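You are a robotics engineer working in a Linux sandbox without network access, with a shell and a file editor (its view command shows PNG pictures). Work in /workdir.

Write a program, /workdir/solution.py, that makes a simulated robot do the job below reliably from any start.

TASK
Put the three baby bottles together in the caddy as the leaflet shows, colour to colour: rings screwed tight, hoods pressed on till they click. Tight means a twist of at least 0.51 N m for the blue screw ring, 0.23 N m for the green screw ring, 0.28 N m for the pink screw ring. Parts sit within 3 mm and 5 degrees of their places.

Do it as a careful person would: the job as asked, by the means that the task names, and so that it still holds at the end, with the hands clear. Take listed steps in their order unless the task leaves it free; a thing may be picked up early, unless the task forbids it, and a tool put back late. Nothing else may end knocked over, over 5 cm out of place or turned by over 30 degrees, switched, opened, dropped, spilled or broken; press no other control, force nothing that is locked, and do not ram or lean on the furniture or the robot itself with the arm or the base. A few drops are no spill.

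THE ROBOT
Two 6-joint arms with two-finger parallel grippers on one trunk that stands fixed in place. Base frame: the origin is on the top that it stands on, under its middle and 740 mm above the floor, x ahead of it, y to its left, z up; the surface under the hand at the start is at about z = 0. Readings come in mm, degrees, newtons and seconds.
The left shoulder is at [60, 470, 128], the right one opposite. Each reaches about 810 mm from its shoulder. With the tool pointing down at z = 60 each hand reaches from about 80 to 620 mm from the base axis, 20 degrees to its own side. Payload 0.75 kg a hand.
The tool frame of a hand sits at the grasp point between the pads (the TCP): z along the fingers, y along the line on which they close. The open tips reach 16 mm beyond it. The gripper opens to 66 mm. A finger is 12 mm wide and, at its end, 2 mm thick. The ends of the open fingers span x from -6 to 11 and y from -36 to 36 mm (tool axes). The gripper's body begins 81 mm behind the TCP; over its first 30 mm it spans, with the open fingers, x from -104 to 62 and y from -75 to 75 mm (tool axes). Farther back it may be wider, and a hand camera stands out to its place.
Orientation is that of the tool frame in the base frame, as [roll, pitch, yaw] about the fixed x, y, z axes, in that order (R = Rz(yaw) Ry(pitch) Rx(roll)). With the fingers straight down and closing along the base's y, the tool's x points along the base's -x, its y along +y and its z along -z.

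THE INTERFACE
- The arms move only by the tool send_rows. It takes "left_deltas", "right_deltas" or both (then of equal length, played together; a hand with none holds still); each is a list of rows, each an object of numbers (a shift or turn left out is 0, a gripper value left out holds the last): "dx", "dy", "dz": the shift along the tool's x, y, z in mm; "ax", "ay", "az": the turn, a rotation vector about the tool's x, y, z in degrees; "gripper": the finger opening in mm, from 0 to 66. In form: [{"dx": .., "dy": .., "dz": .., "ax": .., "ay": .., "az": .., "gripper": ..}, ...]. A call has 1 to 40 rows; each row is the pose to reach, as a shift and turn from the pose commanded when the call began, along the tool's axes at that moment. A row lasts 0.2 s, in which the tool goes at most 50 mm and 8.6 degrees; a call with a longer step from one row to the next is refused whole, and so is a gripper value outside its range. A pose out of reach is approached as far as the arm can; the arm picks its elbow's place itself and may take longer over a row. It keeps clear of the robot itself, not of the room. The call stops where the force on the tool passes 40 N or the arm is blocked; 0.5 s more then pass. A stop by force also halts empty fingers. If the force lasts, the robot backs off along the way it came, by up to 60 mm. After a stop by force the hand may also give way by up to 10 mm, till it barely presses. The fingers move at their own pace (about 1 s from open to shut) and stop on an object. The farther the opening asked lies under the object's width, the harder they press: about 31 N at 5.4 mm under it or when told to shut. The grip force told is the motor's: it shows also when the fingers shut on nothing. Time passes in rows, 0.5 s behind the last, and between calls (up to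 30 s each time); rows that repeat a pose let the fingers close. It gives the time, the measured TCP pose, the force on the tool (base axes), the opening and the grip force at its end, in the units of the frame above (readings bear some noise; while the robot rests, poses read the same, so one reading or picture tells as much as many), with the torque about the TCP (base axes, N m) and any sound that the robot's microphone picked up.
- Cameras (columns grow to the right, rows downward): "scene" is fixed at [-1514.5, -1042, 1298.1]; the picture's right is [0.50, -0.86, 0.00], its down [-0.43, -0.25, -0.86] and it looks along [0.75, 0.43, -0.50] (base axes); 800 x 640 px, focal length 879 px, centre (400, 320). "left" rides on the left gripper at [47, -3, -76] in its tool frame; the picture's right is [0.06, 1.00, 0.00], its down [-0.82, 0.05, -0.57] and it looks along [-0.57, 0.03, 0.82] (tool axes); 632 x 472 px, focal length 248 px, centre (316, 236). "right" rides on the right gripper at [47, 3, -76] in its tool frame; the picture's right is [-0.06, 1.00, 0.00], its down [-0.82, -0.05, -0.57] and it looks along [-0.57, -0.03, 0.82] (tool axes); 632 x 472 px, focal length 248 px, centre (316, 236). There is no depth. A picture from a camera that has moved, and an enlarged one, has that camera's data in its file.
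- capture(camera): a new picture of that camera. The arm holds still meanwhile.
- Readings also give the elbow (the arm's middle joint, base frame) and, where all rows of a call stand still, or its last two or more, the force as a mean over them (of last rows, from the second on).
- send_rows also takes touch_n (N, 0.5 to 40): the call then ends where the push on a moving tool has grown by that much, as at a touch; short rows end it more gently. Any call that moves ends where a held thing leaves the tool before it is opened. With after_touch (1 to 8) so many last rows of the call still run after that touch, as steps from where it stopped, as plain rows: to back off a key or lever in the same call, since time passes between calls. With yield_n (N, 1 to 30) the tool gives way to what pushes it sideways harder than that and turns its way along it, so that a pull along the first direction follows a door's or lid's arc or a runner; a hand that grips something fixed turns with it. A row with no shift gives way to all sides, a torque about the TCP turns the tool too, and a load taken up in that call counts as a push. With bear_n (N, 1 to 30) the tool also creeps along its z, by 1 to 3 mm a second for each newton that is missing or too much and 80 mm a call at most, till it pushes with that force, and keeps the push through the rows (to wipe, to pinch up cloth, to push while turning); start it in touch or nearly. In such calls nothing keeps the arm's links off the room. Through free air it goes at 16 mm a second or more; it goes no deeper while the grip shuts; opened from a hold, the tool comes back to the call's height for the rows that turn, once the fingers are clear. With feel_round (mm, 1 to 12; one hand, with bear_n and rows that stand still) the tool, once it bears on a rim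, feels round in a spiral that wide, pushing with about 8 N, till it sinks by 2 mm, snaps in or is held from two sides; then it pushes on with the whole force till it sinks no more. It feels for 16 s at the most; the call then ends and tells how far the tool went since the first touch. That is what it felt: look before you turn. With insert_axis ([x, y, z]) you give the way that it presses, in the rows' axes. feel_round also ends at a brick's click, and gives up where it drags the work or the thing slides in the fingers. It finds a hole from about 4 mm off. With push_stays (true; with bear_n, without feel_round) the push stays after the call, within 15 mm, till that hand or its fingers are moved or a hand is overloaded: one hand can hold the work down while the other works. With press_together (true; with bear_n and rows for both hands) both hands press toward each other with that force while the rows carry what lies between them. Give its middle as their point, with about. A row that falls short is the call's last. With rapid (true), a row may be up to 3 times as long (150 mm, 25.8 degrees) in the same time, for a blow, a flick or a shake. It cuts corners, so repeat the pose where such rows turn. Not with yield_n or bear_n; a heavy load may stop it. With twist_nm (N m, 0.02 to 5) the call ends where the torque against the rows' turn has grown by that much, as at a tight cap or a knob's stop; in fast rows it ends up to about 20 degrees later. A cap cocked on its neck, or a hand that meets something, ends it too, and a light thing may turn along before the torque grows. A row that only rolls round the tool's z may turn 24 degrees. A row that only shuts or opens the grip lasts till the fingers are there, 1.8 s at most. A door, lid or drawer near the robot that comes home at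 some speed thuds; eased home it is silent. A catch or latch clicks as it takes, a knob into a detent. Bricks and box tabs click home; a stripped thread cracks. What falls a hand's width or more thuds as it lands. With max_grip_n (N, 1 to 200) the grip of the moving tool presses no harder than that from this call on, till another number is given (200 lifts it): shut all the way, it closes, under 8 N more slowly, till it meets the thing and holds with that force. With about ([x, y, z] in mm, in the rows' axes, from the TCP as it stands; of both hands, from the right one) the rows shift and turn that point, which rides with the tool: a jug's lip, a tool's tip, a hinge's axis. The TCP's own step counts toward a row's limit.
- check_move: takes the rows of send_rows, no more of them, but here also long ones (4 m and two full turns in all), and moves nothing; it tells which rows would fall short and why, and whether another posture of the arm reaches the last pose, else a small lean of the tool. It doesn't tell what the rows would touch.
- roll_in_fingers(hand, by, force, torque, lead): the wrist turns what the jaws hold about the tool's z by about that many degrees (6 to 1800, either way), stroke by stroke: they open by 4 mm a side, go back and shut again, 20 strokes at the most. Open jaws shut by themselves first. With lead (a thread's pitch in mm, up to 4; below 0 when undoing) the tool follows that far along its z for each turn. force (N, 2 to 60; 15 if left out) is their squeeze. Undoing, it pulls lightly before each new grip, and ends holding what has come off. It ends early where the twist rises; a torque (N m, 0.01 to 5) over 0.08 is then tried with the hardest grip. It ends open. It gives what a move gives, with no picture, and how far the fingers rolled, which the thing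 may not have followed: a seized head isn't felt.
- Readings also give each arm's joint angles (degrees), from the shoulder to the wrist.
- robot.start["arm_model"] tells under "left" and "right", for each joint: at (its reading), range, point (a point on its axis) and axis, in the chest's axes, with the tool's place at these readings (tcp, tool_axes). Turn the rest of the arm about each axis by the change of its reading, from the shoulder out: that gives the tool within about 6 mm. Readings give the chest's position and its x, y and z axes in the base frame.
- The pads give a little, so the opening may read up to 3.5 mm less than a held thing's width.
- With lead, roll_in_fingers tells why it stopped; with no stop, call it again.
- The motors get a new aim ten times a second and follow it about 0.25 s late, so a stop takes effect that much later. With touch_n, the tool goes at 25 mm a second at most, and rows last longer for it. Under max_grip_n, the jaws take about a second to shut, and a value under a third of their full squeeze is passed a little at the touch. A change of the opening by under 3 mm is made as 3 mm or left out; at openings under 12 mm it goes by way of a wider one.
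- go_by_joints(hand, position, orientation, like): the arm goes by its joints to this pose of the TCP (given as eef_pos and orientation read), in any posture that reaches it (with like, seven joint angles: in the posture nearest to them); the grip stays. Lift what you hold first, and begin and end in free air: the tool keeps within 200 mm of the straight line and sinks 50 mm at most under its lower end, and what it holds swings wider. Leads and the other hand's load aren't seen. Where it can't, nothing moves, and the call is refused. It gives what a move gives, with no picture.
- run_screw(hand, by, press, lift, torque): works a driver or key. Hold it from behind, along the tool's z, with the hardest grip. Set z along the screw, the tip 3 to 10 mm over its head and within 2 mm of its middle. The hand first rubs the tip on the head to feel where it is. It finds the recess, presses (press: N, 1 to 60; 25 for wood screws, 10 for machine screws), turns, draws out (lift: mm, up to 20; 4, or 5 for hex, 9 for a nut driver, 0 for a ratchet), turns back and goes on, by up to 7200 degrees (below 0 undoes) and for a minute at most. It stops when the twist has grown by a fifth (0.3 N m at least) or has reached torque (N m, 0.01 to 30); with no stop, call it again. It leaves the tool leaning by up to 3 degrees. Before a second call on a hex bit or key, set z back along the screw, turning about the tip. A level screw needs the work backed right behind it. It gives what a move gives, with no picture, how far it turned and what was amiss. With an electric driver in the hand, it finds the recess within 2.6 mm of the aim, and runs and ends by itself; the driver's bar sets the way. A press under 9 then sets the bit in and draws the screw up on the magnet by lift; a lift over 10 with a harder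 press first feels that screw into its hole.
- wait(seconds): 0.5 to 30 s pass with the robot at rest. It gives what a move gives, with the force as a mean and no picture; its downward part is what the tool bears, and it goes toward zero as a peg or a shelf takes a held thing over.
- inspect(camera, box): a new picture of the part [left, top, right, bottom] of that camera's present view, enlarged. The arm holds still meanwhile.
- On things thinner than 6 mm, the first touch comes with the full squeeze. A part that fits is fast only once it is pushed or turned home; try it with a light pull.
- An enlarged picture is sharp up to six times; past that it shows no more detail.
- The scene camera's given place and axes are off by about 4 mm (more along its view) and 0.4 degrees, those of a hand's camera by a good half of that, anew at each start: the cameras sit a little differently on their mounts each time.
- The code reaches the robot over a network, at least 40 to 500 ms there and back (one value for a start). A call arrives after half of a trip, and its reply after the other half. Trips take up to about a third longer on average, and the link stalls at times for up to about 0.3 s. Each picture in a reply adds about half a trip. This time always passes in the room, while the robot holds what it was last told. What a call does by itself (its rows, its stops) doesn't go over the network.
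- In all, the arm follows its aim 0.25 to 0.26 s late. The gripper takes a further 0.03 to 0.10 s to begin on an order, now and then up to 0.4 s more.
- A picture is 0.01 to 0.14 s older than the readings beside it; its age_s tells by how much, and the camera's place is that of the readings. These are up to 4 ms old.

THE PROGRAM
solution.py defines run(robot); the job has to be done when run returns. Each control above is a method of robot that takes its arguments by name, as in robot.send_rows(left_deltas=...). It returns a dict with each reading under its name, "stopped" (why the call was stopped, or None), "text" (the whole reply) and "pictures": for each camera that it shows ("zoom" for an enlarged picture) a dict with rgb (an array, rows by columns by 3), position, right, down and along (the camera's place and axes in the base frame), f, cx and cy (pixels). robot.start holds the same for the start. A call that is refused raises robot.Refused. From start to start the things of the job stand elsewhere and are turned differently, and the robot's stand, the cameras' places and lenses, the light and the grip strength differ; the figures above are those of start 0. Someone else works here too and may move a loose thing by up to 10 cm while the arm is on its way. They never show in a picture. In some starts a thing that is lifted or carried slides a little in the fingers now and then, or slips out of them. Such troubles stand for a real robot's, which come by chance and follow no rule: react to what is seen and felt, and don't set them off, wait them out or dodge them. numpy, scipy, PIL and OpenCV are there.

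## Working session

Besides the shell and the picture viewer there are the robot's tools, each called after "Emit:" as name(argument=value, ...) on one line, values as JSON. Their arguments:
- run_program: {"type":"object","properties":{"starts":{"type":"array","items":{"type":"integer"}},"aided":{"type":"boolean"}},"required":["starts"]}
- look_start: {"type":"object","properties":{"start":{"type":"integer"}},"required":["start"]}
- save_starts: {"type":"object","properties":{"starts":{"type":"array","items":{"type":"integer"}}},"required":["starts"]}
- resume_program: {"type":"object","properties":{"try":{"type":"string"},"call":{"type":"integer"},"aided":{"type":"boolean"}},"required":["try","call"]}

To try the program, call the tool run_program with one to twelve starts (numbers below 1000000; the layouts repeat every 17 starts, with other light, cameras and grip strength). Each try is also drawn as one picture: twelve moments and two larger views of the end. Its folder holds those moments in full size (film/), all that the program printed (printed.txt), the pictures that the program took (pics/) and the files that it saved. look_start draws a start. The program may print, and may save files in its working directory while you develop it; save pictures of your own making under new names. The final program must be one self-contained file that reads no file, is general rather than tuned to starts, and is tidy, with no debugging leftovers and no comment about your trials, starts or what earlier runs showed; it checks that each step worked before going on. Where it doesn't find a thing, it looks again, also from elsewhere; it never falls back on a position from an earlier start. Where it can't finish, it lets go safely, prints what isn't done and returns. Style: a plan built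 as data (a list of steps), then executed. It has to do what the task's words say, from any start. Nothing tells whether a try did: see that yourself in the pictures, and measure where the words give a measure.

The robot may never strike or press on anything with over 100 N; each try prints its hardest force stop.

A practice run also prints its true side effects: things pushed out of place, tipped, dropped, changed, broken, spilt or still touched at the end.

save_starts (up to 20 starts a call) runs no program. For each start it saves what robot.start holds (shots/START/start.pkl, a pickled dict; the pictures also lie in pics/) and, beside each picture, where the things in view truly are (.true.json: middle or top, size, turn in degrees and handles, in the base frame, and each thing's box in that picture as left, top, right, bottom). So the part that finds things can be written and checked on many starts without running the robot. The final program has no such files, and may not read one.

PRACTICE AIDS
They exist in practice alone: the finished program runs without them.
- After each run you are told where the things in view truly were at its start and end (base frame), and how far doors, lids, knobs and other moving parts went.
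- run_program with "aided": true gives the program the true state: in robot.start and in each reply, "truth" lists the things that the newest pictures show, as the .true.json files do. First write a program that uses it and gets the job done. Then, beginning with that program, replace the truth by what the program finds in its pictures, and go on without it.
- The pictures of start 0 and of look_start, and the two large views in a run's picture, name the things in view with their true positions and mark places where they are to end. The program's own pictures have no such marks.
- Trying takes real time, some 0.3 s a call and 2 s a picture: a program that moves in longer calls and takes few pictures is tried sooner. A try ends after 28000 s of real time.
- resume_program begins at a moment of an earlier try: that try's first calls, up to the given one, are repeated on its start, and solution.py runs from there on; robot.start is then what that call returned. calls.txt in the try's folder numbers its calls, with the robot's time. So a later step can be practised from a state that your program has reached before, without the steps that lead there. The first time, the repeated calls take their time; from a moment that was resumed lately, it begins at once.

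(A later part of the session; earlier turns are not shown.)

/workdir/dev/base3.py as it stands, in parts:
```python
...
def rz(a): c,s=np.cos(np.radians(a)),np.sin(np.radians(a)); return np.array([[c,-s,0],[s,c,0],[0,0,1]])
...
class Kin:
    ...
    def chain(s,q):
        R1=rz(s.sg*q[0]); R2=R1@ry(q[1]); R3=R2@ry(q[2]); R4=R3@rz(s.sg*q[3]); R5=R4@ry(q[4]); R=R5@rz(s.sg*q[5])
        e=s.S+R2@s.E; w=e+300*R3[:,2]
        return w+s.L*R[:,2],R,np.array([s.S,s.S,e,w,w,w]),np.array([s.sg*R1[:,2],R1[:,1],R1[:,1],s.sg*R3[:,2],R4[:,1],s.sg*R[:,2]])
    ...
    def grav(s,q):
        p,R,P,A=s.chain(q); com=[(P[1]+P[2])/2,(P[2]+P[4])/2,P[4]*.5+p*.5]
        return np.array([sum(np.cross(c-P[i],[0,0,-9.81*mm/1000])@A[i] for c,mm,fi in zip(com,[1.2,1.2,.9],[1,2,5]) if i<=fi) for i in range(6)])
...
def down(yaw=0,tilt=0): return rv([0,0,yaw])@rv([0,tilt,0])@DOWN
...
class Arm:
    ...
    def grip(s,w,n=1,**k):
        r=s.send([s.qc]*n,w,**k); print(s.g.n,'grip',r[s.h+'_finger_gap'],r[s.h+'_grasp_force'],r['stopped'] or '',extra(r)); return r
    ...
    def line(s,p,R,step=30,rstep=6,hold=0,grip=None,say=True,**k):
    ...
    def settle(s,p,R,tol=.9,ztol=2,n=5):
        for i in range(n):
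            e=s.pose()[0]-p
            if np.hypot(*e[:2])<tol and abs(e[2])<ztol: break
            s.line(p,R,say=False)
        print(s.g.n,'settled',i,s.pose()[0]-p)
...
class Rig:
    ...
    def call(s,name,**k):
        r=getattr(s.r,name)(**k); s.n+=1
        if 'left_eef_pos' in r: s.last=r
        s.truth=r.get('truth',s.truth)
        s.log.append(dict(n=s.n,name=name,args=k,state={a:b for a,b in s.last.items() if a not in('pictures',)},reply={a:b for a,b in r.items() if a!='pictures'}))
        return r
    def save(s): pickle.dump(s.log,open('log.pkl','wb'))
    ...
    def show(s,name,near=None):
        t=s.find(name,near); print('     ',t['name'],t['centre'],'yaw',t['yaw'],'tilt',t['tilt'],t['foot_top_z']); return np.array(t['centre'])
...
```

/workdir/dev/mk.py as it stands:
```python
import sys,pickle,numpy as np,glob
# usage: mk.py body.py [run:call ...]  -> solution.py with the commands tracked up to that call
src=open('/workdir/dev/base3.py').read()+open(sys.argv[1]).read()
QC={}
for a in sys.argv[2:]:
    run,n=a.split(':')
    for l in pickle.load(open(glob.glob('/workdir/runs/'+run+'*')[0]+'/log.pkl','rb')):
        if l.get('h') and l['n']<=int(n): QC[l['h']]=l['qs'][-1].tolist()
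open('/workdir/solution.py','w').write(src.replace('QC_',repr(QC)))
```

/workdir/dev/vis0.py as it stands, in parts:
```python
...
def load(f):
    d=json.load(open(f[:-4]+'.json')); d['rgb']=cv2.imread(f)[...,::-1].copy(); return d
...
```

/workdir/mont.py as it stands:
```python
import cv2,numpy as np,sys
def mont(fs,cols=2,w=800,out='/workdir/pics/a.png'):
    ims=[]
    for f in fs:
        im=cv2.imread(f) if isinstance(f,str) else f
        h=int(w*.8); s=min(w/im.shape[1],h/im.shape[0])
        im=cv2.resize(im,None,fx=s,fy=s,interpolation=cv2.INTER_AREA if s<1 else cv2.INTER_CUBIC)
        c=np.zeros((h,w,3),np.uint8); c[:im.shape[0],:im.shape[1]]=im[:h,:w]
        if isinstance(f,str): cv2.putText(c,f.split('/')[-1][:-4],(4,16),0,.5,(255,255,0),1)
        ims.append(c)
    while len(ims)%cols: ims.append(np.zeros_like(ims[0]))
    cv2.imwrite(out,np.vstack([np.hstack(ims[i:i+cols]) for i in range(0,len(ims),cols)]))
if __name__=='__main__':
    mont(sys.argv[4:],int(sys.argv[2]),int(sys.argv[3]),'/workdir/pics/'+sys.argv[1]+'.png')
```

Emit:
resume_program(try="runs/015_start14", call=104, aided=true)

```text
start 14: the program ran to its end; ended at 213 s after 42 calls; force stops 0; side effects: bb blue is still touched; bb ring blue is still touched; picture: runs/020_start14/film.png
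truly, at the start (base frame, mm): bottle caddy middle [332.0, -25.0, 17.0], turned -94.0 degrees; blue baby bottle middle [330.0, -273.0, 53.0], turned 10.0 degrees; bottle teat middle [256.0, 233.0, 20.0], turned -163.0 degrees; green baby bottle middle [176.0, -80.0, 53.0], turned -137.0 degrees; bottle teat middle [197.0, 5.0, 20.0], turned 69.0 degrees; pink baby bottle middle [435.0, -298.0, 53.0], turned -64.0 degrees; bottle teat middle [230.0, 109.0, 20.0], turned -54.0 degrees; blue screw ring middle [397.0, 216.0, 8.0], turned 137.0 degrees; blue bottle hood middle [229.0, -277.0, 26.0], turned -165.0 degrees; green screw ring middle [432.0, 102.0, 8.0], turned 38.0 degrees; green bottle hood middle [364.0, -540.0, 26.0], turned -125.0 degrees; pink screw ring middle [418.0, 372.0, 8.0], turned -166.0 degrees; pink bottle hood middle [346.0, -369.0, 26.0], turned 48.0 degrees; baby bottle leaflet middle [602.0, 36.0, 133.0], turned -94.0 degrees
truly, at the end (base frame, mm): bottle caddy middle [333.0, -25.0, 17.0], turned -95.0 degrees; blue baby bottle middle [340.0, 58.0, 63.0], turned -110.0 degrees; bottle teat middle [256.0, 233.0, 20.0], turned -163.0 degrees; green baby bottle middle [176.0, -80.0, 53.0], turned -137.0 degrees; bottle teat middle [197.0, 5.0, 20.0], turned 69.0 degrees; pink baby bottle middle [435.0, -298.0, 53.0], turned -64.0 degrees; bottle teat middle [341.0, 58.0, 133.0], turned -179.0 degrees; blue screw ring middle [340.0, 58.0, 113.0], turned -175.0 degrees; blue bottle hood middle [229.0, -277.0, 26.0], turned -165.0 degrees; green screw ring middle [432.0, 102.0, 8.0], turned 38.0 degrees; green bottle hood middle [364.0, -540.0, 26.0], turned -125.0 degrees; pink screw ring middle [418.0, 372.0, 8.0], turned -166.0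 degrees; pink bottle hood middle [346.0, -369.0, 26.0], turned 48.0 degrees; baby bottle leaflet middle [602.0, 36.0, 133.0], turned -94.0 degrees
3.32 [0.04, -0.04, 0.8] [0.12, 0.11, -0.28] 46.7 [ 0.43  0.62  0.36 -0.4  -0.48  0.52] None 
      ring [341.0, 58.0, 113.0] 1 -162.0 rel 297.0 bottle [341.0, 58.0, 63.0] -99.0 1
31 -25.0 lag 3.34 [0.14, 0.0, 0.83] [0.13, 0.07, -0.29] 46.7 [ 0.5   0.63  0.3  -0.43 -0.45  0.6 ] None 
      ring [341.0, 58.0, 113.0] 0 -165.0 rel 296.0 bottle [340.0, 58.0, 63.0] -101.0 0
32 -27.5 lag 2.25 [0.21, 0.06, 0.58] [0.08, 0.05, -0.15] 46.7 [ 0.62  0.69  0.25 -0.27 -0.51  0.47] None 
      ring [340.0, 57.0, 113.0] 0 -168.0 rel 297.0 bottle [340.0, 58.0, 63.0] -105.0 0
33 -30.0 lag 2.66 [0.24, 0.14, 0.68] [0.09, 0.06, -0.25] 46.7 [ 0.68  0.75  0.13 -0.27 -0.49  0.26] None 
      ring [340.0, 57.0, 113.0] 0 -170.0 rel 296.0 bottle [340.0, 57.0, 63.0] -106.0 0
34 -32.5 lag 3.14 [0.17, 0.16, 0.86] [-0.01, -0.11, -0.63] 46.7 [ 0.73  0.75  0.23 -0.07 -0.55  0.1 ] None 
      ring [340.0, 57.0, 113.0] 1 -172.0 rel 296.0 bottle [340.0, 57.0, 63.0] -108.0 1
35 -35.0 lag 4.1 [0.3, 0.17, 1.06] [0.17, 0.0, -0.67] 46.7 [ 0.73  0.74  0.3   0.08 -0.59  0.09] None 
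      ring [340.0, 57.0, 113.0] 1 -173.0 rel 296.0 bottle [340.0, 57.0, 63.0] -109.0 1
36 -37.5 lag 3.54 [0.29, 0.22, 1.02] [0.09, -0.01, -0.64] 47.0 [ 0.74  0.82  0.24  0.17 -0.54  0.08] None 
      ring [340.0, 57.0, 113.0] 0 -174.0 rel 295.0 bottle [340.0, 57.0, 63.0] -109.0 0
37 -40.0 lag 3.83 [0.16, 0.44, 1.02] [0.09, -0.01, -0.58] 47.4 [ 0.77  0.74  0.42  0.27 -0.64 -0.03] None 
      ring [340.0, 57.0, 113.0] 0 -174.0 rel 295.0 bottle [340.0, 57.0, 63.0] -109.0 0
38 -42.5 lag 3.95 [-0.21, -0.12, 0.95] [0.13, 0.04, -0.63] 47.4 [ 0.78  0.82  0.27  0.19 -0.57  0.12] None 
      ring [340.0, 58.0, 113.0] 0 -174.0 rel 295.0 bottle [340.0, 58.0, 63.0] -109.0 0
39 -45.0 lag 2.19 [-0.21, -0.05, 0.49] [-0.01, 0.01, -0.59] 46.7 [ 0.84  0.73  0.48  0.41 -0.65 -0.03] None 
      ring [339.0, 58.0, 113.0] 0 -175.0 rel 294.0 bottle [340.0, 58.0, 63.0] -109.0 0
40 -47.5 lag 2.36 [0.18, 0.34, 0.57] [-0.01, 0.0, -0.51] 46.1 [ 0.84  0.74  0.48  0.41 -0.65 -0.04] None 
      ring [339.0, 58.0, 113.0] 0 -175.0 rel 294.0 bottle [340.0, 58.0, 63.0] -109.0 0
41 -50.0 lag 2.5 [0.11, 0.28, 0.65] [0.07, -0.07, -0.56] 45.8 [ 0.83  0.76  0.45  0.4  -0.64 -0.01] None 
      ring [339.0, 58.0, 113.0] 0 -175.0 rel 294.0 bottle [340.0, 58.0, 63.0] -109.0 0
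42 -52.5 lag 4.4 [-0.45, 0.01, 1.11] [0.47, 0.09, -1.01] 45.8 [ 0.82  0.8   0.41  0.47 -0.58  0.04] None 
      ring [340.0, 58.0, 113.0] 0 -175.0 rel 294.0 bottle [340.0, 58.0, 63.0] -109.0 0
```

```bash
cd /workdir; sed -n 13,42p runs/020_start14/printed.txt | cut -c1-330
```

```text
      ring [341.0, 60.0, 113.0] 1 -143.0 rel 304.0 bottle [340.0, 60.0, 63.0] -87.0 1
16 l [339.  59. 200.] err [0.29 2.09 0.55] [0.09 0.1  0.02] F [-11.4, 16.6, -8.5] [-0.18, -0.18, -0.05]  
17 l [339.  59. 123.] err [-0.17  0.56 -0.13] [-0.07 -0.05  0.27] F [2.7, -2.1, 5.4] [0.25, 0.19, -0.01]  
17 settled 0 [-0.17  0.56 -0.13]
19 grip 46.7 31.4  
      ring [340.0, 61.0, 113.0] 1 -143.0 rel 304.0 bottle [340.0, 60.0, 63.0] -87.0 1
21 l [339.  59. 113.] err [1.03 0.17 6.58] [-0.13 -0.49  0.18] F [6.1, -7.9, 18.6] [0.39, 0.29, 0.09]  
      ring [341.0, 59.0, 113.0] 0 -143.0 rel 304.0 bottle [340.0, 59.0, 63.0] -87.0 0
22 -2.5 lag 1.53 [0.28, 0.09, 0.34] [-0.03, -0.11, -0.19] 46.7 [ 0.12  0.51  0.42 -0.74 -0.26 -0.01] None 
      ring [341.0, 59.0, 113.0] 0 -144.0 rel 304.0 bottle [340.0, 59.0, 63.0] -88.0 0
23 -5.0 lag 2.25 [0.34, 0.05, 0.49] [0.02, -0.03, -0.19] 46.7 [ 0.13  0.57  0.29 -0.83 -0.18  0.18] None 
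      ring [341.0, 59.0, 113.0] 0 -146.0 rel 302.0 bottle [340.0, 59.0, 63.0] -88.0 0
24 -7.5 lag 2.13 [0.24, 0.12, 0.51] [0.0, -0.04, -0.29] 46.7 [ 0.17  0.5   0.43 -0.74 -0.3   0.23] None 
      ring [341.0, 59.0, 113.0] 1 -149.0 rel 300.0 bottle [340.0, 59.0, 63.0] -89.0 1
25 -10.0 lag 2.09 [0.28, 0.17, 0.5] [0.04, 0.04, -0.26] 46.7 [ 0.18  0.6   0.32 -0.72 -0.17  0.37] None 
      ring [341.0, 58.0, 113.0] 1 -151.0 rel 300.0 bottle [341.0, 59.0, 63.0] -91.0 1
26 -12.5 lag 2.31 [0.23, 0.09, 0.59] [-0.03, 0.01, -0.38] 46.7 [ 0.22  0.59  0.34 -0.71 -0.2   0.46] None 
      ring [341.0, 58.0, 113.0] 1 -153.0 rel 300.0 bottle [341.0, 58.0, 63.0] -93.0 1
27 -15.0 lag 3.42 [-0.04, -0.13, 0.81] [0.1, 0.08, -0.2] 46.7 [ 0.25  0.55  0.44 -0.62 -0.31  0.43] None 
      ring [341.0, 58.0, 113.0] 1 -155.0 rel 298.0 bottle [341.0, 58.0, 63.0] -93.0 1
28 -17.5 lag 3.19 [-0.01, -0.06, 0.83] [0.07, 0.12, -0.29] 46.7 [ 0.35  0.62  0.31 -0.59 -0.39  0.55] None 
      ring [341.0, 58.0, 113.0] 1 -157.0 rel 299.0 bottle [341.0, 58.0, 63.0] -96.0 1
29 -20.0 lag 3.7 [-0.15, -0.12, 0.9] [0.1, 0.06, -0.43] 46.7 [ 0.37  0.66  0.29 -0.49 -0.35  0.55] None 
      ring [341.0, 58.0, 113.0] 1 -159.0 rel 298.0 bottle [341.0, 58.0, 63.0] -97.0 1
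30 -22.5 lag 3.32 [0.04, -0.04, 0.8] [0.12, 0.11, -0.28] 46.7 [ 0.43  0.62  0.36 -0.4  -0.48  0.52] None 
      ring [341.0, 58.0, 113.0] 1 -162.0 rel 297.0 bottle [341.0, 58.0, 63.0] -99.0 1
31 -25.0 lag 3.34 [0.14, 0.0, 0.83] [0.13, 0.07, -0.29] 46.7 [ 0.5   0.63  0.3  -0.43 -0.45  0.6 ] None 
      ring [341.0, 58.0, 113.0] 0 -165.0 rel 296.0 bottle [340.0, 58.0, 63.0] -101.0 0
32 -27.5 lag 2.25 [0.21, 0.06, 0.58] [0.08, 0.05, -0.15] 46.7 [ 0.62  0.69  0.25 -0.27 -0.51  0.47] None 
      ring [340.0, 57.0, 113.0] 0 -168.0 rel 297.0 bottle [340.0, 58.0, 63.0] -105.0 0
```

```bash
cd /workdir; cat > dev/e3.py <<'E'
def run(robot):
  g=Rig(robot)
  try:
    L=Arm(g,'left',[0.06,-1.02,1.18,0.96,-1.43,-0.37]); A=Arm(g,'right',[0.59,0.28,0,-1.5,-0.25,0.7])
    QC=QC_; L.qc=np.array(QC['left']); A.qc=np.array(QC['right'])
    C=np.array([339,59,0.]); u=rz(120)@[1,0,0]
    def go(a,p,R,step=30): a.line(p,R,step=step); a.settle(p,R)
    L.grip(66); L.line(C+200*Z,down(70)); L.line([300,330,240],down(0)); A.grip(66); R=down(120,-80)
    A.line(C-60*u+85*Z,R,step=15); A.line(C-60*u+220*Z,R); g.show('blue ring'); g.show('blue baby')
    P=np.array([229,-277,0.]); R=down(10,-30)
    A.line([360,-200,240],down(60,-40)); A.line(P+[60,0,200],down(10,-10)); R=down(50,-25)
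    A.line(P+120*Z,down(50,0)); A.line(P+95*Z,R); g.call('capture',camera='right'); go(A,P+22*Z,R,12); A.grip(0); g.show('blue hood'); g.call('capture',camera='right')
    A.line(P+200*Z,R); g.show('blue hood'); g.call('capture',camera='right')
    A.line(C+200*Z,R); go(A,C+185*Z,R,12); c=g.show('blue hood'); b=g.show('blue ring'); g.call('capture',camera='right')
    T=C.copy(); T[:2]+=(b-c)[:2]; A.settle(T+185*Z,R); g.show('blue hood')
    for z in(160,150,145,141,137,133,129,125,121,117,113,109,105):
        r=A.line(T+z*Z,R,step=4); g.show('blue hood')
        if r['stopped']: break
    g.call('capture',camera='right')
    A.line(T+132*Z,R); g.show('blue hood'); A.line(T+140*Z,R); g.show('blue hood'); g.show('blue baby');  A.line(T+128*Z,R); A.grip(66); A.line(T+200*Z,R); g.show('blue hood'); g.call('capture',camera='right')
  finally: g.save()
E
python3 dev/mk.py dev/e3.py 013:65 015:39 020:29
```

```text
(no output)
```

Emit:
resume_program(try="runs/020_start14", call=133, aided=true)

```text
start 14: the program ran to its end; ended at 262 s after 45 calls; force stops 0; side effects: none; picture: runs/021_start14/film.png
truly, at the start (base frame, mm): bottle caddy middle [332.0, -25.0, 17.0], turned -94.0 degrees; blue baby bottle middle [330.0, -273.0, 53.0], turned 10.0 degrees; bottle teat middle [256.0, 233.0, 20.0], turned -163.0 degrees; green baby bottle middle [176.0, -80.0, 53.0], turned -137.0 degrees; bottle teat middle [197.0, 5.0, 20.0], turned 69.0 degrees; pink baby bottle middle [435.0, -298.0, 53.0], turned -64.0 degrees; bottle teat middle [230.0, 109.0, 20.0], turned -54.0 degrees; blue screw ring middle [397.0, 216.0, 8.0], turned 137.0 degrees; blue bottle hood middle [229.0, -277.0, 26.0], turned -165.0 degrees; green screw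 ring middle [432.0, 102.0, 8.0], turned 38.0 degrees; green bottle hood middle [364.0, -540.0, 26.0], turned -125.0 degrees; pink screw ring middle [418.0, 372.0, 8.0], turned -166.0 degrees; pink bottle hood middle [346.0, -369.0, 26.0], turned 48.0 degrees; baby bottle leaflet middle [602.0, 36.0, 133.0], turned -94.0 degrees
truly, at the end (base frame, mm): bottle caddy middle [333.0, -25.0, 17.0], turned -95.0 degrees; blue baby bottle middle [341.0, 58.0, 63.0], turned -101.0 degrees; bottle teat middle [256.0, 233.0, 20.0], turned -163.0 degrees; green baby bottle middle [176.0, -80.0, 53.0], turned -137.0 degrees; bottle teat middle [197.0, 5.0, 20.0], turned 69.0 degrees; pink baby bottle middle [435.0, -298.0, 53.0], turned -64.0 degrees; bottle teat middle [342.0, 59.0, 132.0], turned -169.0 degrees; blue screw ring middle [341.0, 58.0, 113.0], turned -163.0 degrees; blue bottle hood middle [341.0, 58.0, 135.0], turned -168.0 degrees; green screw ring middle [432.0, 102.0, 8.0], turned 38.0 degrees; pink screw ring middle [418.0, 372.0, 8.0], turned -166.0 degrees; pink bottle hood middle [346.0, -369.0, 26.0], turned 48.0 degrees; baby bottle leaflet middle [602.0, 36.0, 133.0], turned -94.0 degrees
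 blue bottle hood [340.0, 58.0, 145.0] yaw -166.0 tilt 0 [120.0, 171.0]
30 r [341.  58. 137.] err [ 0.49 -0.1   0.12] [ 0.06 -0.26  0.28] F [3.4, 6.3, 5.7] [-0.22, 0.21, 0.0]  
      blue bottle hood [341.0, 58.0, 142.0] yaw -166.0 tilt 1 [116.0, 167.0]
31 r [341.  58. 133.] err [ 0.26  0.19 -0.99] [ 0.03  0.   -0.03] F [2.3, 2.2, 5.0] [-0.12, 0.15, 0.0]  
      blue bottle hood [341.0, 58.0, 136.0] yaw -166.0 tilt 0 [111.0, 162.0]
32 r [341.  58. 129.] err [0.54 0.6  2.32] [ 0.19 -0.13 -0.22] F [4.5, 7.3, 9.6] [-0.36, 0.23, -0.04]  
      blue bottle hood [341.0, 59.0, 136.0] yaw -166.0 tilt 0 [110.0, 161.0]
33 r [341.  58. 125.] err [1.28 1.93 6.23] [ 0.65 -0.51 -0.09] F [6.0, 12.5, 16.1] [-0.43, 0.2, -0.03]  
      blue bottle hood [342.0, 60.0, 136.0] yaw -166.0 tilt 1 [110.0, 161.0]
34 r [341.  58. 121.] err [ 1.54  2.46 10.24] [ 1.11 -0.89  0.03] F [2.1, 6.0, 14.6] [-0.19, -0.1, -0.03]  
      blue bottle hood [342.0, 61.0, 136.0] yaw -166.0 tilt 1 [110.0, 162.0]
35 r [341.  58. 117.] err [ 2.38  3.78 14.24] [ 1.62 -1.21  0.2 ] F [4.8, 10.2, 18.9] [-0.5, 0.07, -0.02]  
      blue bottle hood [343.0, 62.0, 136.0] yaw -166.0 tilt 2 [109.0, 162.0]
36 r [341.  58. 113.] err [ 2.55  4.19 18.22] [ 2.02 -1.19  0.14] F [2.8, 7.7, 18.0] [-0.14, -0.15, 0.03]  
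      blue bottle hood [344.0, 63.0, 136.0] yaw -167.0 tilt 2 [109.0, 163.0]
37 r [341.  58. 109.] err [ 2.51  4.21 22.14] [ 2.52 -1.39 -0.04] F [3.9, 6.6, 20.0] [-0.31, 0.16, -0.02]  
      blue bottle hood [344.0, 63.0, 136.0] yaw -167.0 tilt 2 [109.0, 163.0]
38 r [341.  58. 105.] err [ 2.58  4.33 25.05] [ 2.5  -1.7   0.34] F [2.9, 7.6, 21.2] [-0.29, 0.05, 0.07]  {'heard': 'snap'}
      blue bottle hood [344.0, 63.0, 135.0] yaw -167.0 tilt 3 [108.0, 162.0]
40 r [341.  58. 132.] err [-0.55  0.58 -1.8 ] [-0.12  0.13  0.07] F [-9.7, -17.8, -5.6] [0.27, -0.18, 0.04]  
      blue bottle hood [340.0, 59.0, 136.0] yaw -168.0 tilt 1 [110.0, 162.0]
41 r [341.  58. 140.] err [ 0.13  0.36 -3.32] [-0.22  0.33  0.07] F [-0.4, -0.7, -8.9] [0.31, -0.19, -0.01]  
      blue bottle hood [340.0, 58.0, 142.0] yaw -168.0 tilt 1 [116.0, 168.0]
      blue baby bottle [340.0, 58.0, 70.0] yaw -101.0 tilt 0 [17.0, 124.0]
42 r [341.  58. 128.] err [0.03 0.48 2.07] [0.2  0.22 0.21] F [10.1, 18.6, 2.9] [-0.28, 0.23, -0.04]  
43 grip 65.6 0.0  
44 r [341.  58. 200.] err [ 1.48 -0.03 -1.71] [ 0.23 -0.05  0.09] F [-10.1, -20.6, -8.2] [0.21, -0.21, -0.01]  
      blue bottle hood [341.0, 58.0, 135.0] yaw -168.0 tilt 0 [109.0, 160.0]
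```

```bash
cd /workdir; cat runs/021_start14/printed.txt | cut -c1-330 | head -45;  python3 mont.py a 3 600 runs/021_start14/pics/*.png
```

```text
1 grip 65.6 0.0  
2 l [339.  59. 200.] err [-0.43  0.09 -3.74] [0.12 0.11 0.15] F [-10.5, 14.4, -7.3] [-0.34, -0.07, 0.04]  
3 l [300. 330. 240.] err [ 1.12  0.15 -0.45] [ 0.13 -0.    0.03] F [9.4, -6.4, 4.0] [-0.2, -0.22, 0.0]  
4 grip 65.9 0.0  
5 r [369.     7.04  85.  ] err [-0.07  0.16 -1.93] [-0.22  0.2   0.15] F [13.6, 11.5, -7.1] [-0.07, -0.05, -0.38]  
6 r [369.     7.04 220.  ] err [-0.77 -1.38 -2.63] [-0.14 -0.14 -0.16] F [-0.8, -1.0, -6.2] [0.01, 0.0, -0.3]  
      blue screw ring [341.0, 58.0, 113.0] yaw -160.0 tilt 0 [105.0, 121.0]
      blue baby bottle [341.0, 58.0, 63.0] yaw -97.0 tilt 0 [10.0, 116.0]
7 r [ 360. -200.  240.] err [ 0.69 -0.47 -0.43] [ 0.1  -0.01 -0.06] F [10.2, 5.9, 2.4] [0.21, -0.2, -0.08]  
8 r [ 289. -277.  200.] err [-0.52 -0.32  0.  ] [ 0.29 -0.23  0.34] F [1.6, 1.0, 3.7] [0.24, -0.15, 0.0]  
9 r [ 229. -277.  120.] err [-0.11 -0.07  0.9 ] [ 0.12 -0.22  0.05] F [1.1, 1.2, 6.3] [-0.3, 0.15, 0.02]  
10 r [ 229. -277.   95.] err [0.46 0.06 0.52] [-0.36  0.15 -0.02] F [8.1, 6.8, 1.7] [-0.13, 0.22, -0.02]  
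12 r [ 229. -277.   22.] err [ 0.3   0.07 -0.44] [-0.13 -0.07  0.05] F [0.2, 0.6, 7.3] [-0.3, 0.2, 0.08]  
12 settled 0 [ 0.3   0.07 -0.44]
13 grip 43.2 28.7  
      blue bottle hood [229.0, -277.0, 26.0] yaw -166.0 tilt 0 [0.0, 51.0]
15 r [ 229. -277.  200.] err [ 0.17 -0.46  0.02] [-0.19 -0.11 -0.26] F [1.8, 1.8, -7.3] [0.23, -0.07, -0.01]  
      blue bottle hood [228.0, -276.0, 205.0] yaw -166.0 tilt 0 [179.0, 231.0]
17 r [339.  59. 200.] err [-0.68 -1.94  0.71] [ 0.01  0.13 -0.13] F [-9.2, -19.2, -8.7] [0.2, 0.0, 0.02]  
18 r [339.  59. 185.] err [ 0.28 -0.45 -6.69] [-0.68  0.23 -0.01] F [5.3, 10.0, 6.8] [-0.25, 0.19, 0.02]  
22 settled 4 [ 0.5  -0.54 -0.9 ]
      blue bottle hood [339.0, 59.0, 188.0] yaw -166.0 tilt 0 [163.0, 214.0]
      blue screw ring [341.0, 58.0, 113.0] yaw -160.0 tilt 0 [105.0, 121.0]
25 settled 2 [ 0.01 -0.54  0.18]
      blue bottle hood [340.0, 58.0, 189.0] yaw -166.0 tilt 0 [164.0, 215.0]
26 r [341.  58. 160.] err [ 0.49 -0.23 -2.1 ] [-0.05  0.06 -0.05] F [4.5, 8.5, 2.2] [-0.07, -0.06, -0.01]  
      blue bottle hood [341.0, 58.0, 162.0] yaw -166.0 tilt 0 [137.0, 188.0]
27 r [341.  58. 150.] err [-0.11 -0.52 -3.49] [-0.05  0.06  0.  ] F [7.4, 14.2, 4.5] [-0.26, 0.15, 0.0]  
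      blue bottle hood [340.0, 58.0, 151.0] yaw -166.0 tilt 0 [125.0, 176.0]
28 r [341.  58. 145.] err [ 0.17 -0.12 -0.79] [-0.17 -0.08  0.13] F [1.3, 2.0, 5.3] [-0.24, 0.22, -0.04]  
      blue bottle hood [341.0, 58.0, 149.0] yaw -166.0 tilt 0 [123.0, 174.0]
29 r [341.  58. 141.] err [0.34 0.09 0.1 ] [-0.04 -0.07  0.19] F [6.1, 13.0, 5.2] [-0.3, 0.12, -0.01]  
      blue bottle hood [340.0, 58.0, 145.0] yaw -166.0 tilt 0 [120.0, 171.0]
30 r [341.  58. 137.] err [ 0.49 -0.1   0.12] [ 0.06 -0.26  0.28] F [3.4, 6.3, 5.7] [-0.22, 0.21, 0.0]  
      blue bottle hood [341.0, 58.0, 142.0] yaw -166.0 tilt 1 [116.0, 167.0]
31 r [341.  58. 133.] err [ 0.26  0.19 -0.99] [ 0.03  0.   -0.03] F [2.3, 2.2, 5.0] [-0.12, 0.15, 0.0]  
      blue bottle hood [341.0, 58.0, 136.0] yaw -166.0 tilt 0 [111.0, 162.0]
32 r [341.  58. 129.] err [0.54 0.6  2.32] [ 0.19 -0.13 -0.22] F [4.5, 7.3, 9.6] [-0.36, 0.23, -0.04]  
      blue bottle hood [341.0, 59.0, 136.0] yaw -166.0 tilt 0 [110.0, 161.0]
33 r [341.  58. 125.] err [1.28 1.93 6.23] [ 0.65 -0.51 -0.09] F [6.0, 12.5, 16.1] [-0.43, 0.2, -0.03]  
      blue bottle hood [342.0, 60.0, 136.0] yaw -166.0 tilt 1 [110.0, 161.0]
34 r [341.  58. 121.] err [ 1.54  2.46 10.24] [ 1.11 -0.89  0.03] F [2.1, 6.0, 14.6] [-0.19, -0.1, -0.03]  
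      blue bottle hood [342.0, 61.0, 136.0] yaw -166.0 tilt 1 [110.0, 162.0]
35 r [341.  58. 117.] err [ 2.38  3.78 14.24] [ 1.62 -1.21  0.2 ] F [4.8, 10.2, 18.9] [-0.5, 0.07, -0.02]  
      blue bottle hood [343.0, 62.0, 136.0] yaw -166.0 tilt 2 [109.0, 162.0]
```

View /workdir/pics/a.png

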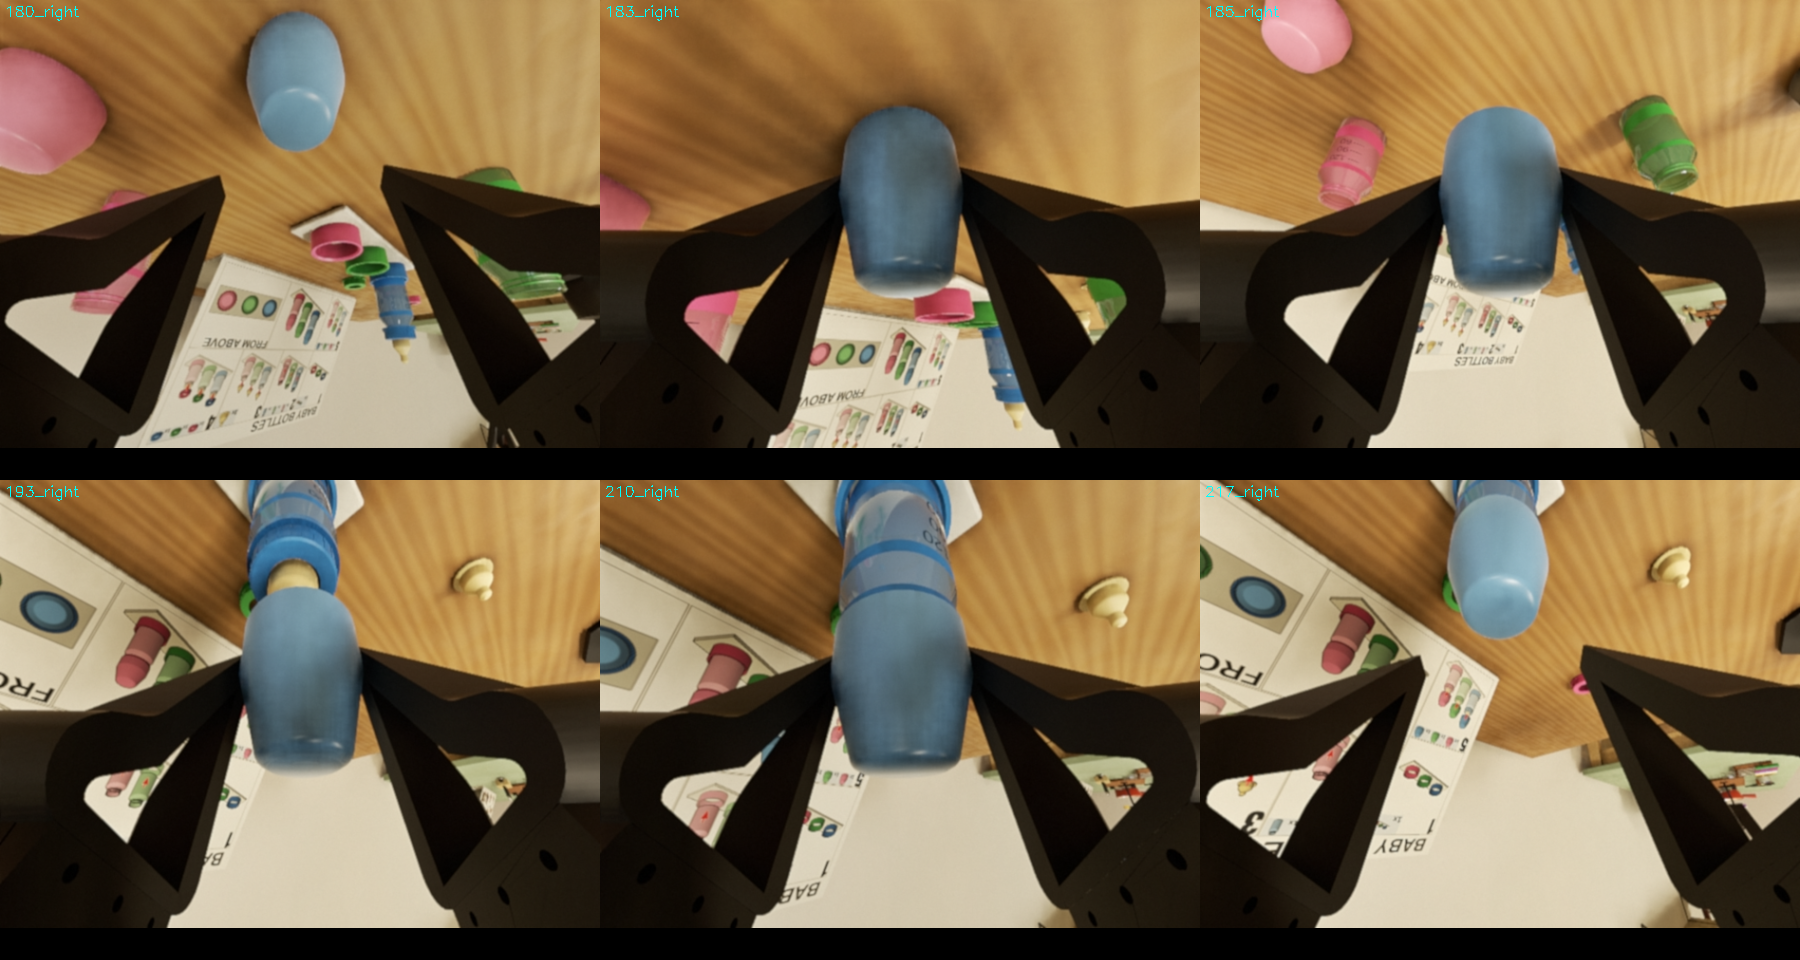

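```bash
cd /workdir; python3 - <<'E'
import sys,pickle,numpy as np,glob
sys.path.insert(0,'/workdir/dev')
from base3 import *
for run in ('011_start14','011_start3','015_start14','021_start14'):
  L=pickle.load(open('runs/'+run+'/log.pkl','rb'))
  for h in('left','right'):
    k=Kin(h); D=[l for l in L if l.get('h')==h and not l['reply']['stopped']]
    if len(D)<20: continue
    T=[];E=[];G=[]
    for l in D:
        p,R,P,A=k.chain(l['q']); F=np.array(l['reply'][h+'_contact_force']); M=np.array(l['reply'][h+'_torque'])
        T.append([A[i]@(np.cross((p-P[i])/1000,F)+M) for i in range(6)]); E.append(l['q']-l['qs'][-1]); G.append(k.grav(l['q']))
    T,E,G=map(np.array,(T,E,G)); out=[]
    for j in range(6):
        X=np.c_[T[:,j],G[:,j] if j==1 else 0*G[:,j],np.ones(len(T))]; w=np.linalg.lstsq(X,E[:,j],rcond=None)[0]
        out.append(f"J{j+1} K={1/w[0]:.2f} g={w[1]:.2f} c={w[2]:.2f} res={(E[:,j]-X@w).std():.2f} Tsd={T[:,j].std():.2f}")
    print(run,h); print('   '+'\n   '.join(out))
E
cat dev/ba.py | head -70
```

```text
011_start14 left
   J1 K=3.46 g=0.00 c=-0.01 res=0.18 Tsd=0.25
   J2 K=4.29 g=-0.01 c=0.92 res=0.81 Tsd=1.55
   J3 K=6.23 g=0.00 c=0.43 res=0.35 Tsd=2.93
   J4 K=2.64 g=0.00 c=0.03 res=0.15 Tsd=0.16
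   J5 K=-62.20 g=0.00 c=-0.04 res=0.31 Tsd=1.74
   J6 K=0.23 g=0.00 c=-0.04 res=0.22 Tsd=0.03
011_start14 right
   J1 K=4.05 g=0.00 c=-0.04 res=0.22 Tsd=0.26
   J2 K=3.80 g=0.05 c=0.60 res=0.77 Tsd=1.58
   J3 K=5.71 g=0.00 c=0.48 res=0.29 Tsd=3.03
   J4 K=3.08 g=0.00 c=-0.02 res=0.16 Tsd=0.16
   J5 K=-17.33 g=0.00 c=-0.02 res=0.37 Tsd=1.52
   J6 K=0.39 g=0.00 c=-0.02 res=0.23 Tsd=0.03
011_start3 left
   J1 K=3.34 g=0.00 c=-0.01 res=0.19 Tsd=0.32
   J2 K=4.06 g=-0.01 c=0.92 res=0.81 Tsd=1.42
   J3 K=5.41 g=0.00 c=0.39 res=0.29 Tsd=2.69
   J4 K=62.32 g=0.00 c=-0.04 res=0.14 Tsd=0.20
   J5 K=-12.43 g=0.00 c=0.01 res=0.39 Tsd=1.62
   J6 K=0.19 g=0.00 c=0.03 res=0.22 Tsd=0.04
011_start3 right
   J1 K=4.09 g=0.00 c=-0.02 res=0.17 Tsd=0.32
   J2 K=3.82 g=0.10 c=0.28 res=0.72 Tsd=1.51
   J3 K=6.37 g=0.00 c=0.38 res=0.28 Tsd=3.03
   J4 K=4.44 g=0.00 c=-0.02 res=0.16 Tsd=0.20
   J5 K=-19.52 g=0.00 c=0.00 res=0.31 Tsd=1.56
   J6 K=0.42 g=0.00 c=-0.02 res=0.25 Tsd=0.03
015_start14 left
   J1 K=10.77 g=0.00 c=0.01 res=0.09 Tsd=0.31
   J2 K=5.34 g=7.86 c=-75.35 res=0.68 Tsd=5.22
   J3 K=8.94 g=0.00 c=0.25 res=0.32 Tsd=3.97
   J4 K=1.35 g=0.00 c=-0.00 res=0.13 Tsd=0.17
   J5 K=-30.34 g=0.00 c=0.25 res=0.37 Tsd=1.71
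   J6 K=0.20 g=0.00 c=0.02 res=0.20 Tsd=0.10
021_start14 right
   J1 K=23.96 g=0.00 c=-0.02 res=0.13 Tsd=0.81
   J2 K=5.18 g=0.11 c=0.29 res=0.92 Tsd=4.61
   J3 K=7.37 g=0.00 c=0.46 res=0.43 Tsd=4.47
   J4 K=3.72 g=0.00 c=-0.03 res=0.25 Tsd=0.31
   J5 K=-27.70 g=0.00 c=-0.06 res=0.33 Tsd=2.46
   J6 K=-2.03 g=0.00 c=-0.03 res=0.31 Tsd=0.05
from vis0 import *
from scipy.optimize import least_squares
import sys,truth_
run=sys.argv[1]; s=int(run.split('start')[-1]); PT=parts(truth_.things(s)); st=pickle.load(open(f'../shots/{s}/start.pkl','rb'))
D=pickle.load(open(f'../runs/{run}/pnp.pkl','rb'))
fs=[f for f in sorted(glob.glob(f'../runs/{run}/pics/*.png')) if ('left' in f or 'right' in f) and '/000_' not in f]
K={h:Kin(st,h) for h in('left','right')}
for d,f in zip(D,fs):
    cam=Cam(load(f)); cam.p,cam.R=d['cam']; cl=classes(cam.rgb); img=np.sqrt(cv2.GaussianBlur(cam.rgb.astype(np.float32),(0,0),.6))
    E=[(j,edges(cam,cl,img,k,c,p,1.5,1)) for j,(k,c,p) in enumerate(PT) if (p-cam.p)@cam.R[:,2]>40]
    E=[(j,e) for j,e in E if e is not None and e[3]>.4]
    d['J']=np.concatenate([np.full(len(e[0]),j)[::2] for j,e in E]); d['P'],d['U'],d['N']=[np.vstack([e[i][::2] for j,e in E]) for i in range(3)]; d['c']=cam
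    h=d['h']; q=np.array(d['state'][h+'_joint angles'])[J6]; d['q']=q
    p,R,P,A=K[h].fk(q,True); d['PA']=(P,A)
    com=[(P[1]+P[2])/2,(P[2]+P[4])/2,P[4]*.5+p*.5]; m=[1.2,1.2,.9]; first=[1,2,5]
    d['g']=np.array([sum(np.cross(c-P[i],[0,0,-9.81*mm/1000])@A[i] for c,mm,fi in zip(com,m,first) if i<=fi) for i in range(6)])
P0=np.array([p for k,c,p in PT])
def model(mode):
    n=len(PT)*2
    def pose(d,x,i):
        y=x[n+(d['h']=='right')*18:][:18]; dq=y[:6]+y[6:12]*d['g']; P,A=d['PA']; p,R=d['cam0']
        p=p+R@y[12:15]; R=R@rv(y[15:18])
        if mode: dq=dq+x[n+37+6*i:][:6]
        for j in range(5,-1,-1):
            Rj=rv(A[j]*dq[j]); p=P[j]+Rj@(p-P[j]); R=Rj@R
        return p,R
    def res(x):
        out=[x[:n]/.4]; PP=P0+np.c_[x[:n].reshape(-1,2),np.zeros(len(PT))]
        for k in (0,1): out.append(x[n+18*k:][:18]/np.r_[[2]*6,[.5]*6,[2]*3,[.3]*3])
        if mode: out.append(x[n+37:]/.5)
        for i,d in enumerate(D):
            c=d['c']; c.p,c.R=pose(d,x,i); r=(((c.proj(d['P']+PP[d['J']])-d['U'])*d['N']).sum(1)+x[n+36])
            d['r']=r; out.append(np.sign(r)*np.sqrt(np.log1p((r/.5)**2))*.5)
        return np.concatenate(out)
    r=least_squares(res,np.zeros(n+37+mode*6*len(D)),max_nfev=15); res(r.x); x=r.x
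    print('mode',mode,'cost',r.cost,'edge bias',x[n+36]); print(x[:n]); print(x[n:n+18]); print(x[n+18:n+36])
    prev={}
    for i,d in enumerate(D):
        print(d['h'],round(np.median(abs(d['r'])),2),x[n+37+6*i:][:6] if mode else '',(d['q']-prev.get(d['h'],d['q'])).round(0),d['g']); prev[d['h']]=d['q']
model(0);model(1)
```

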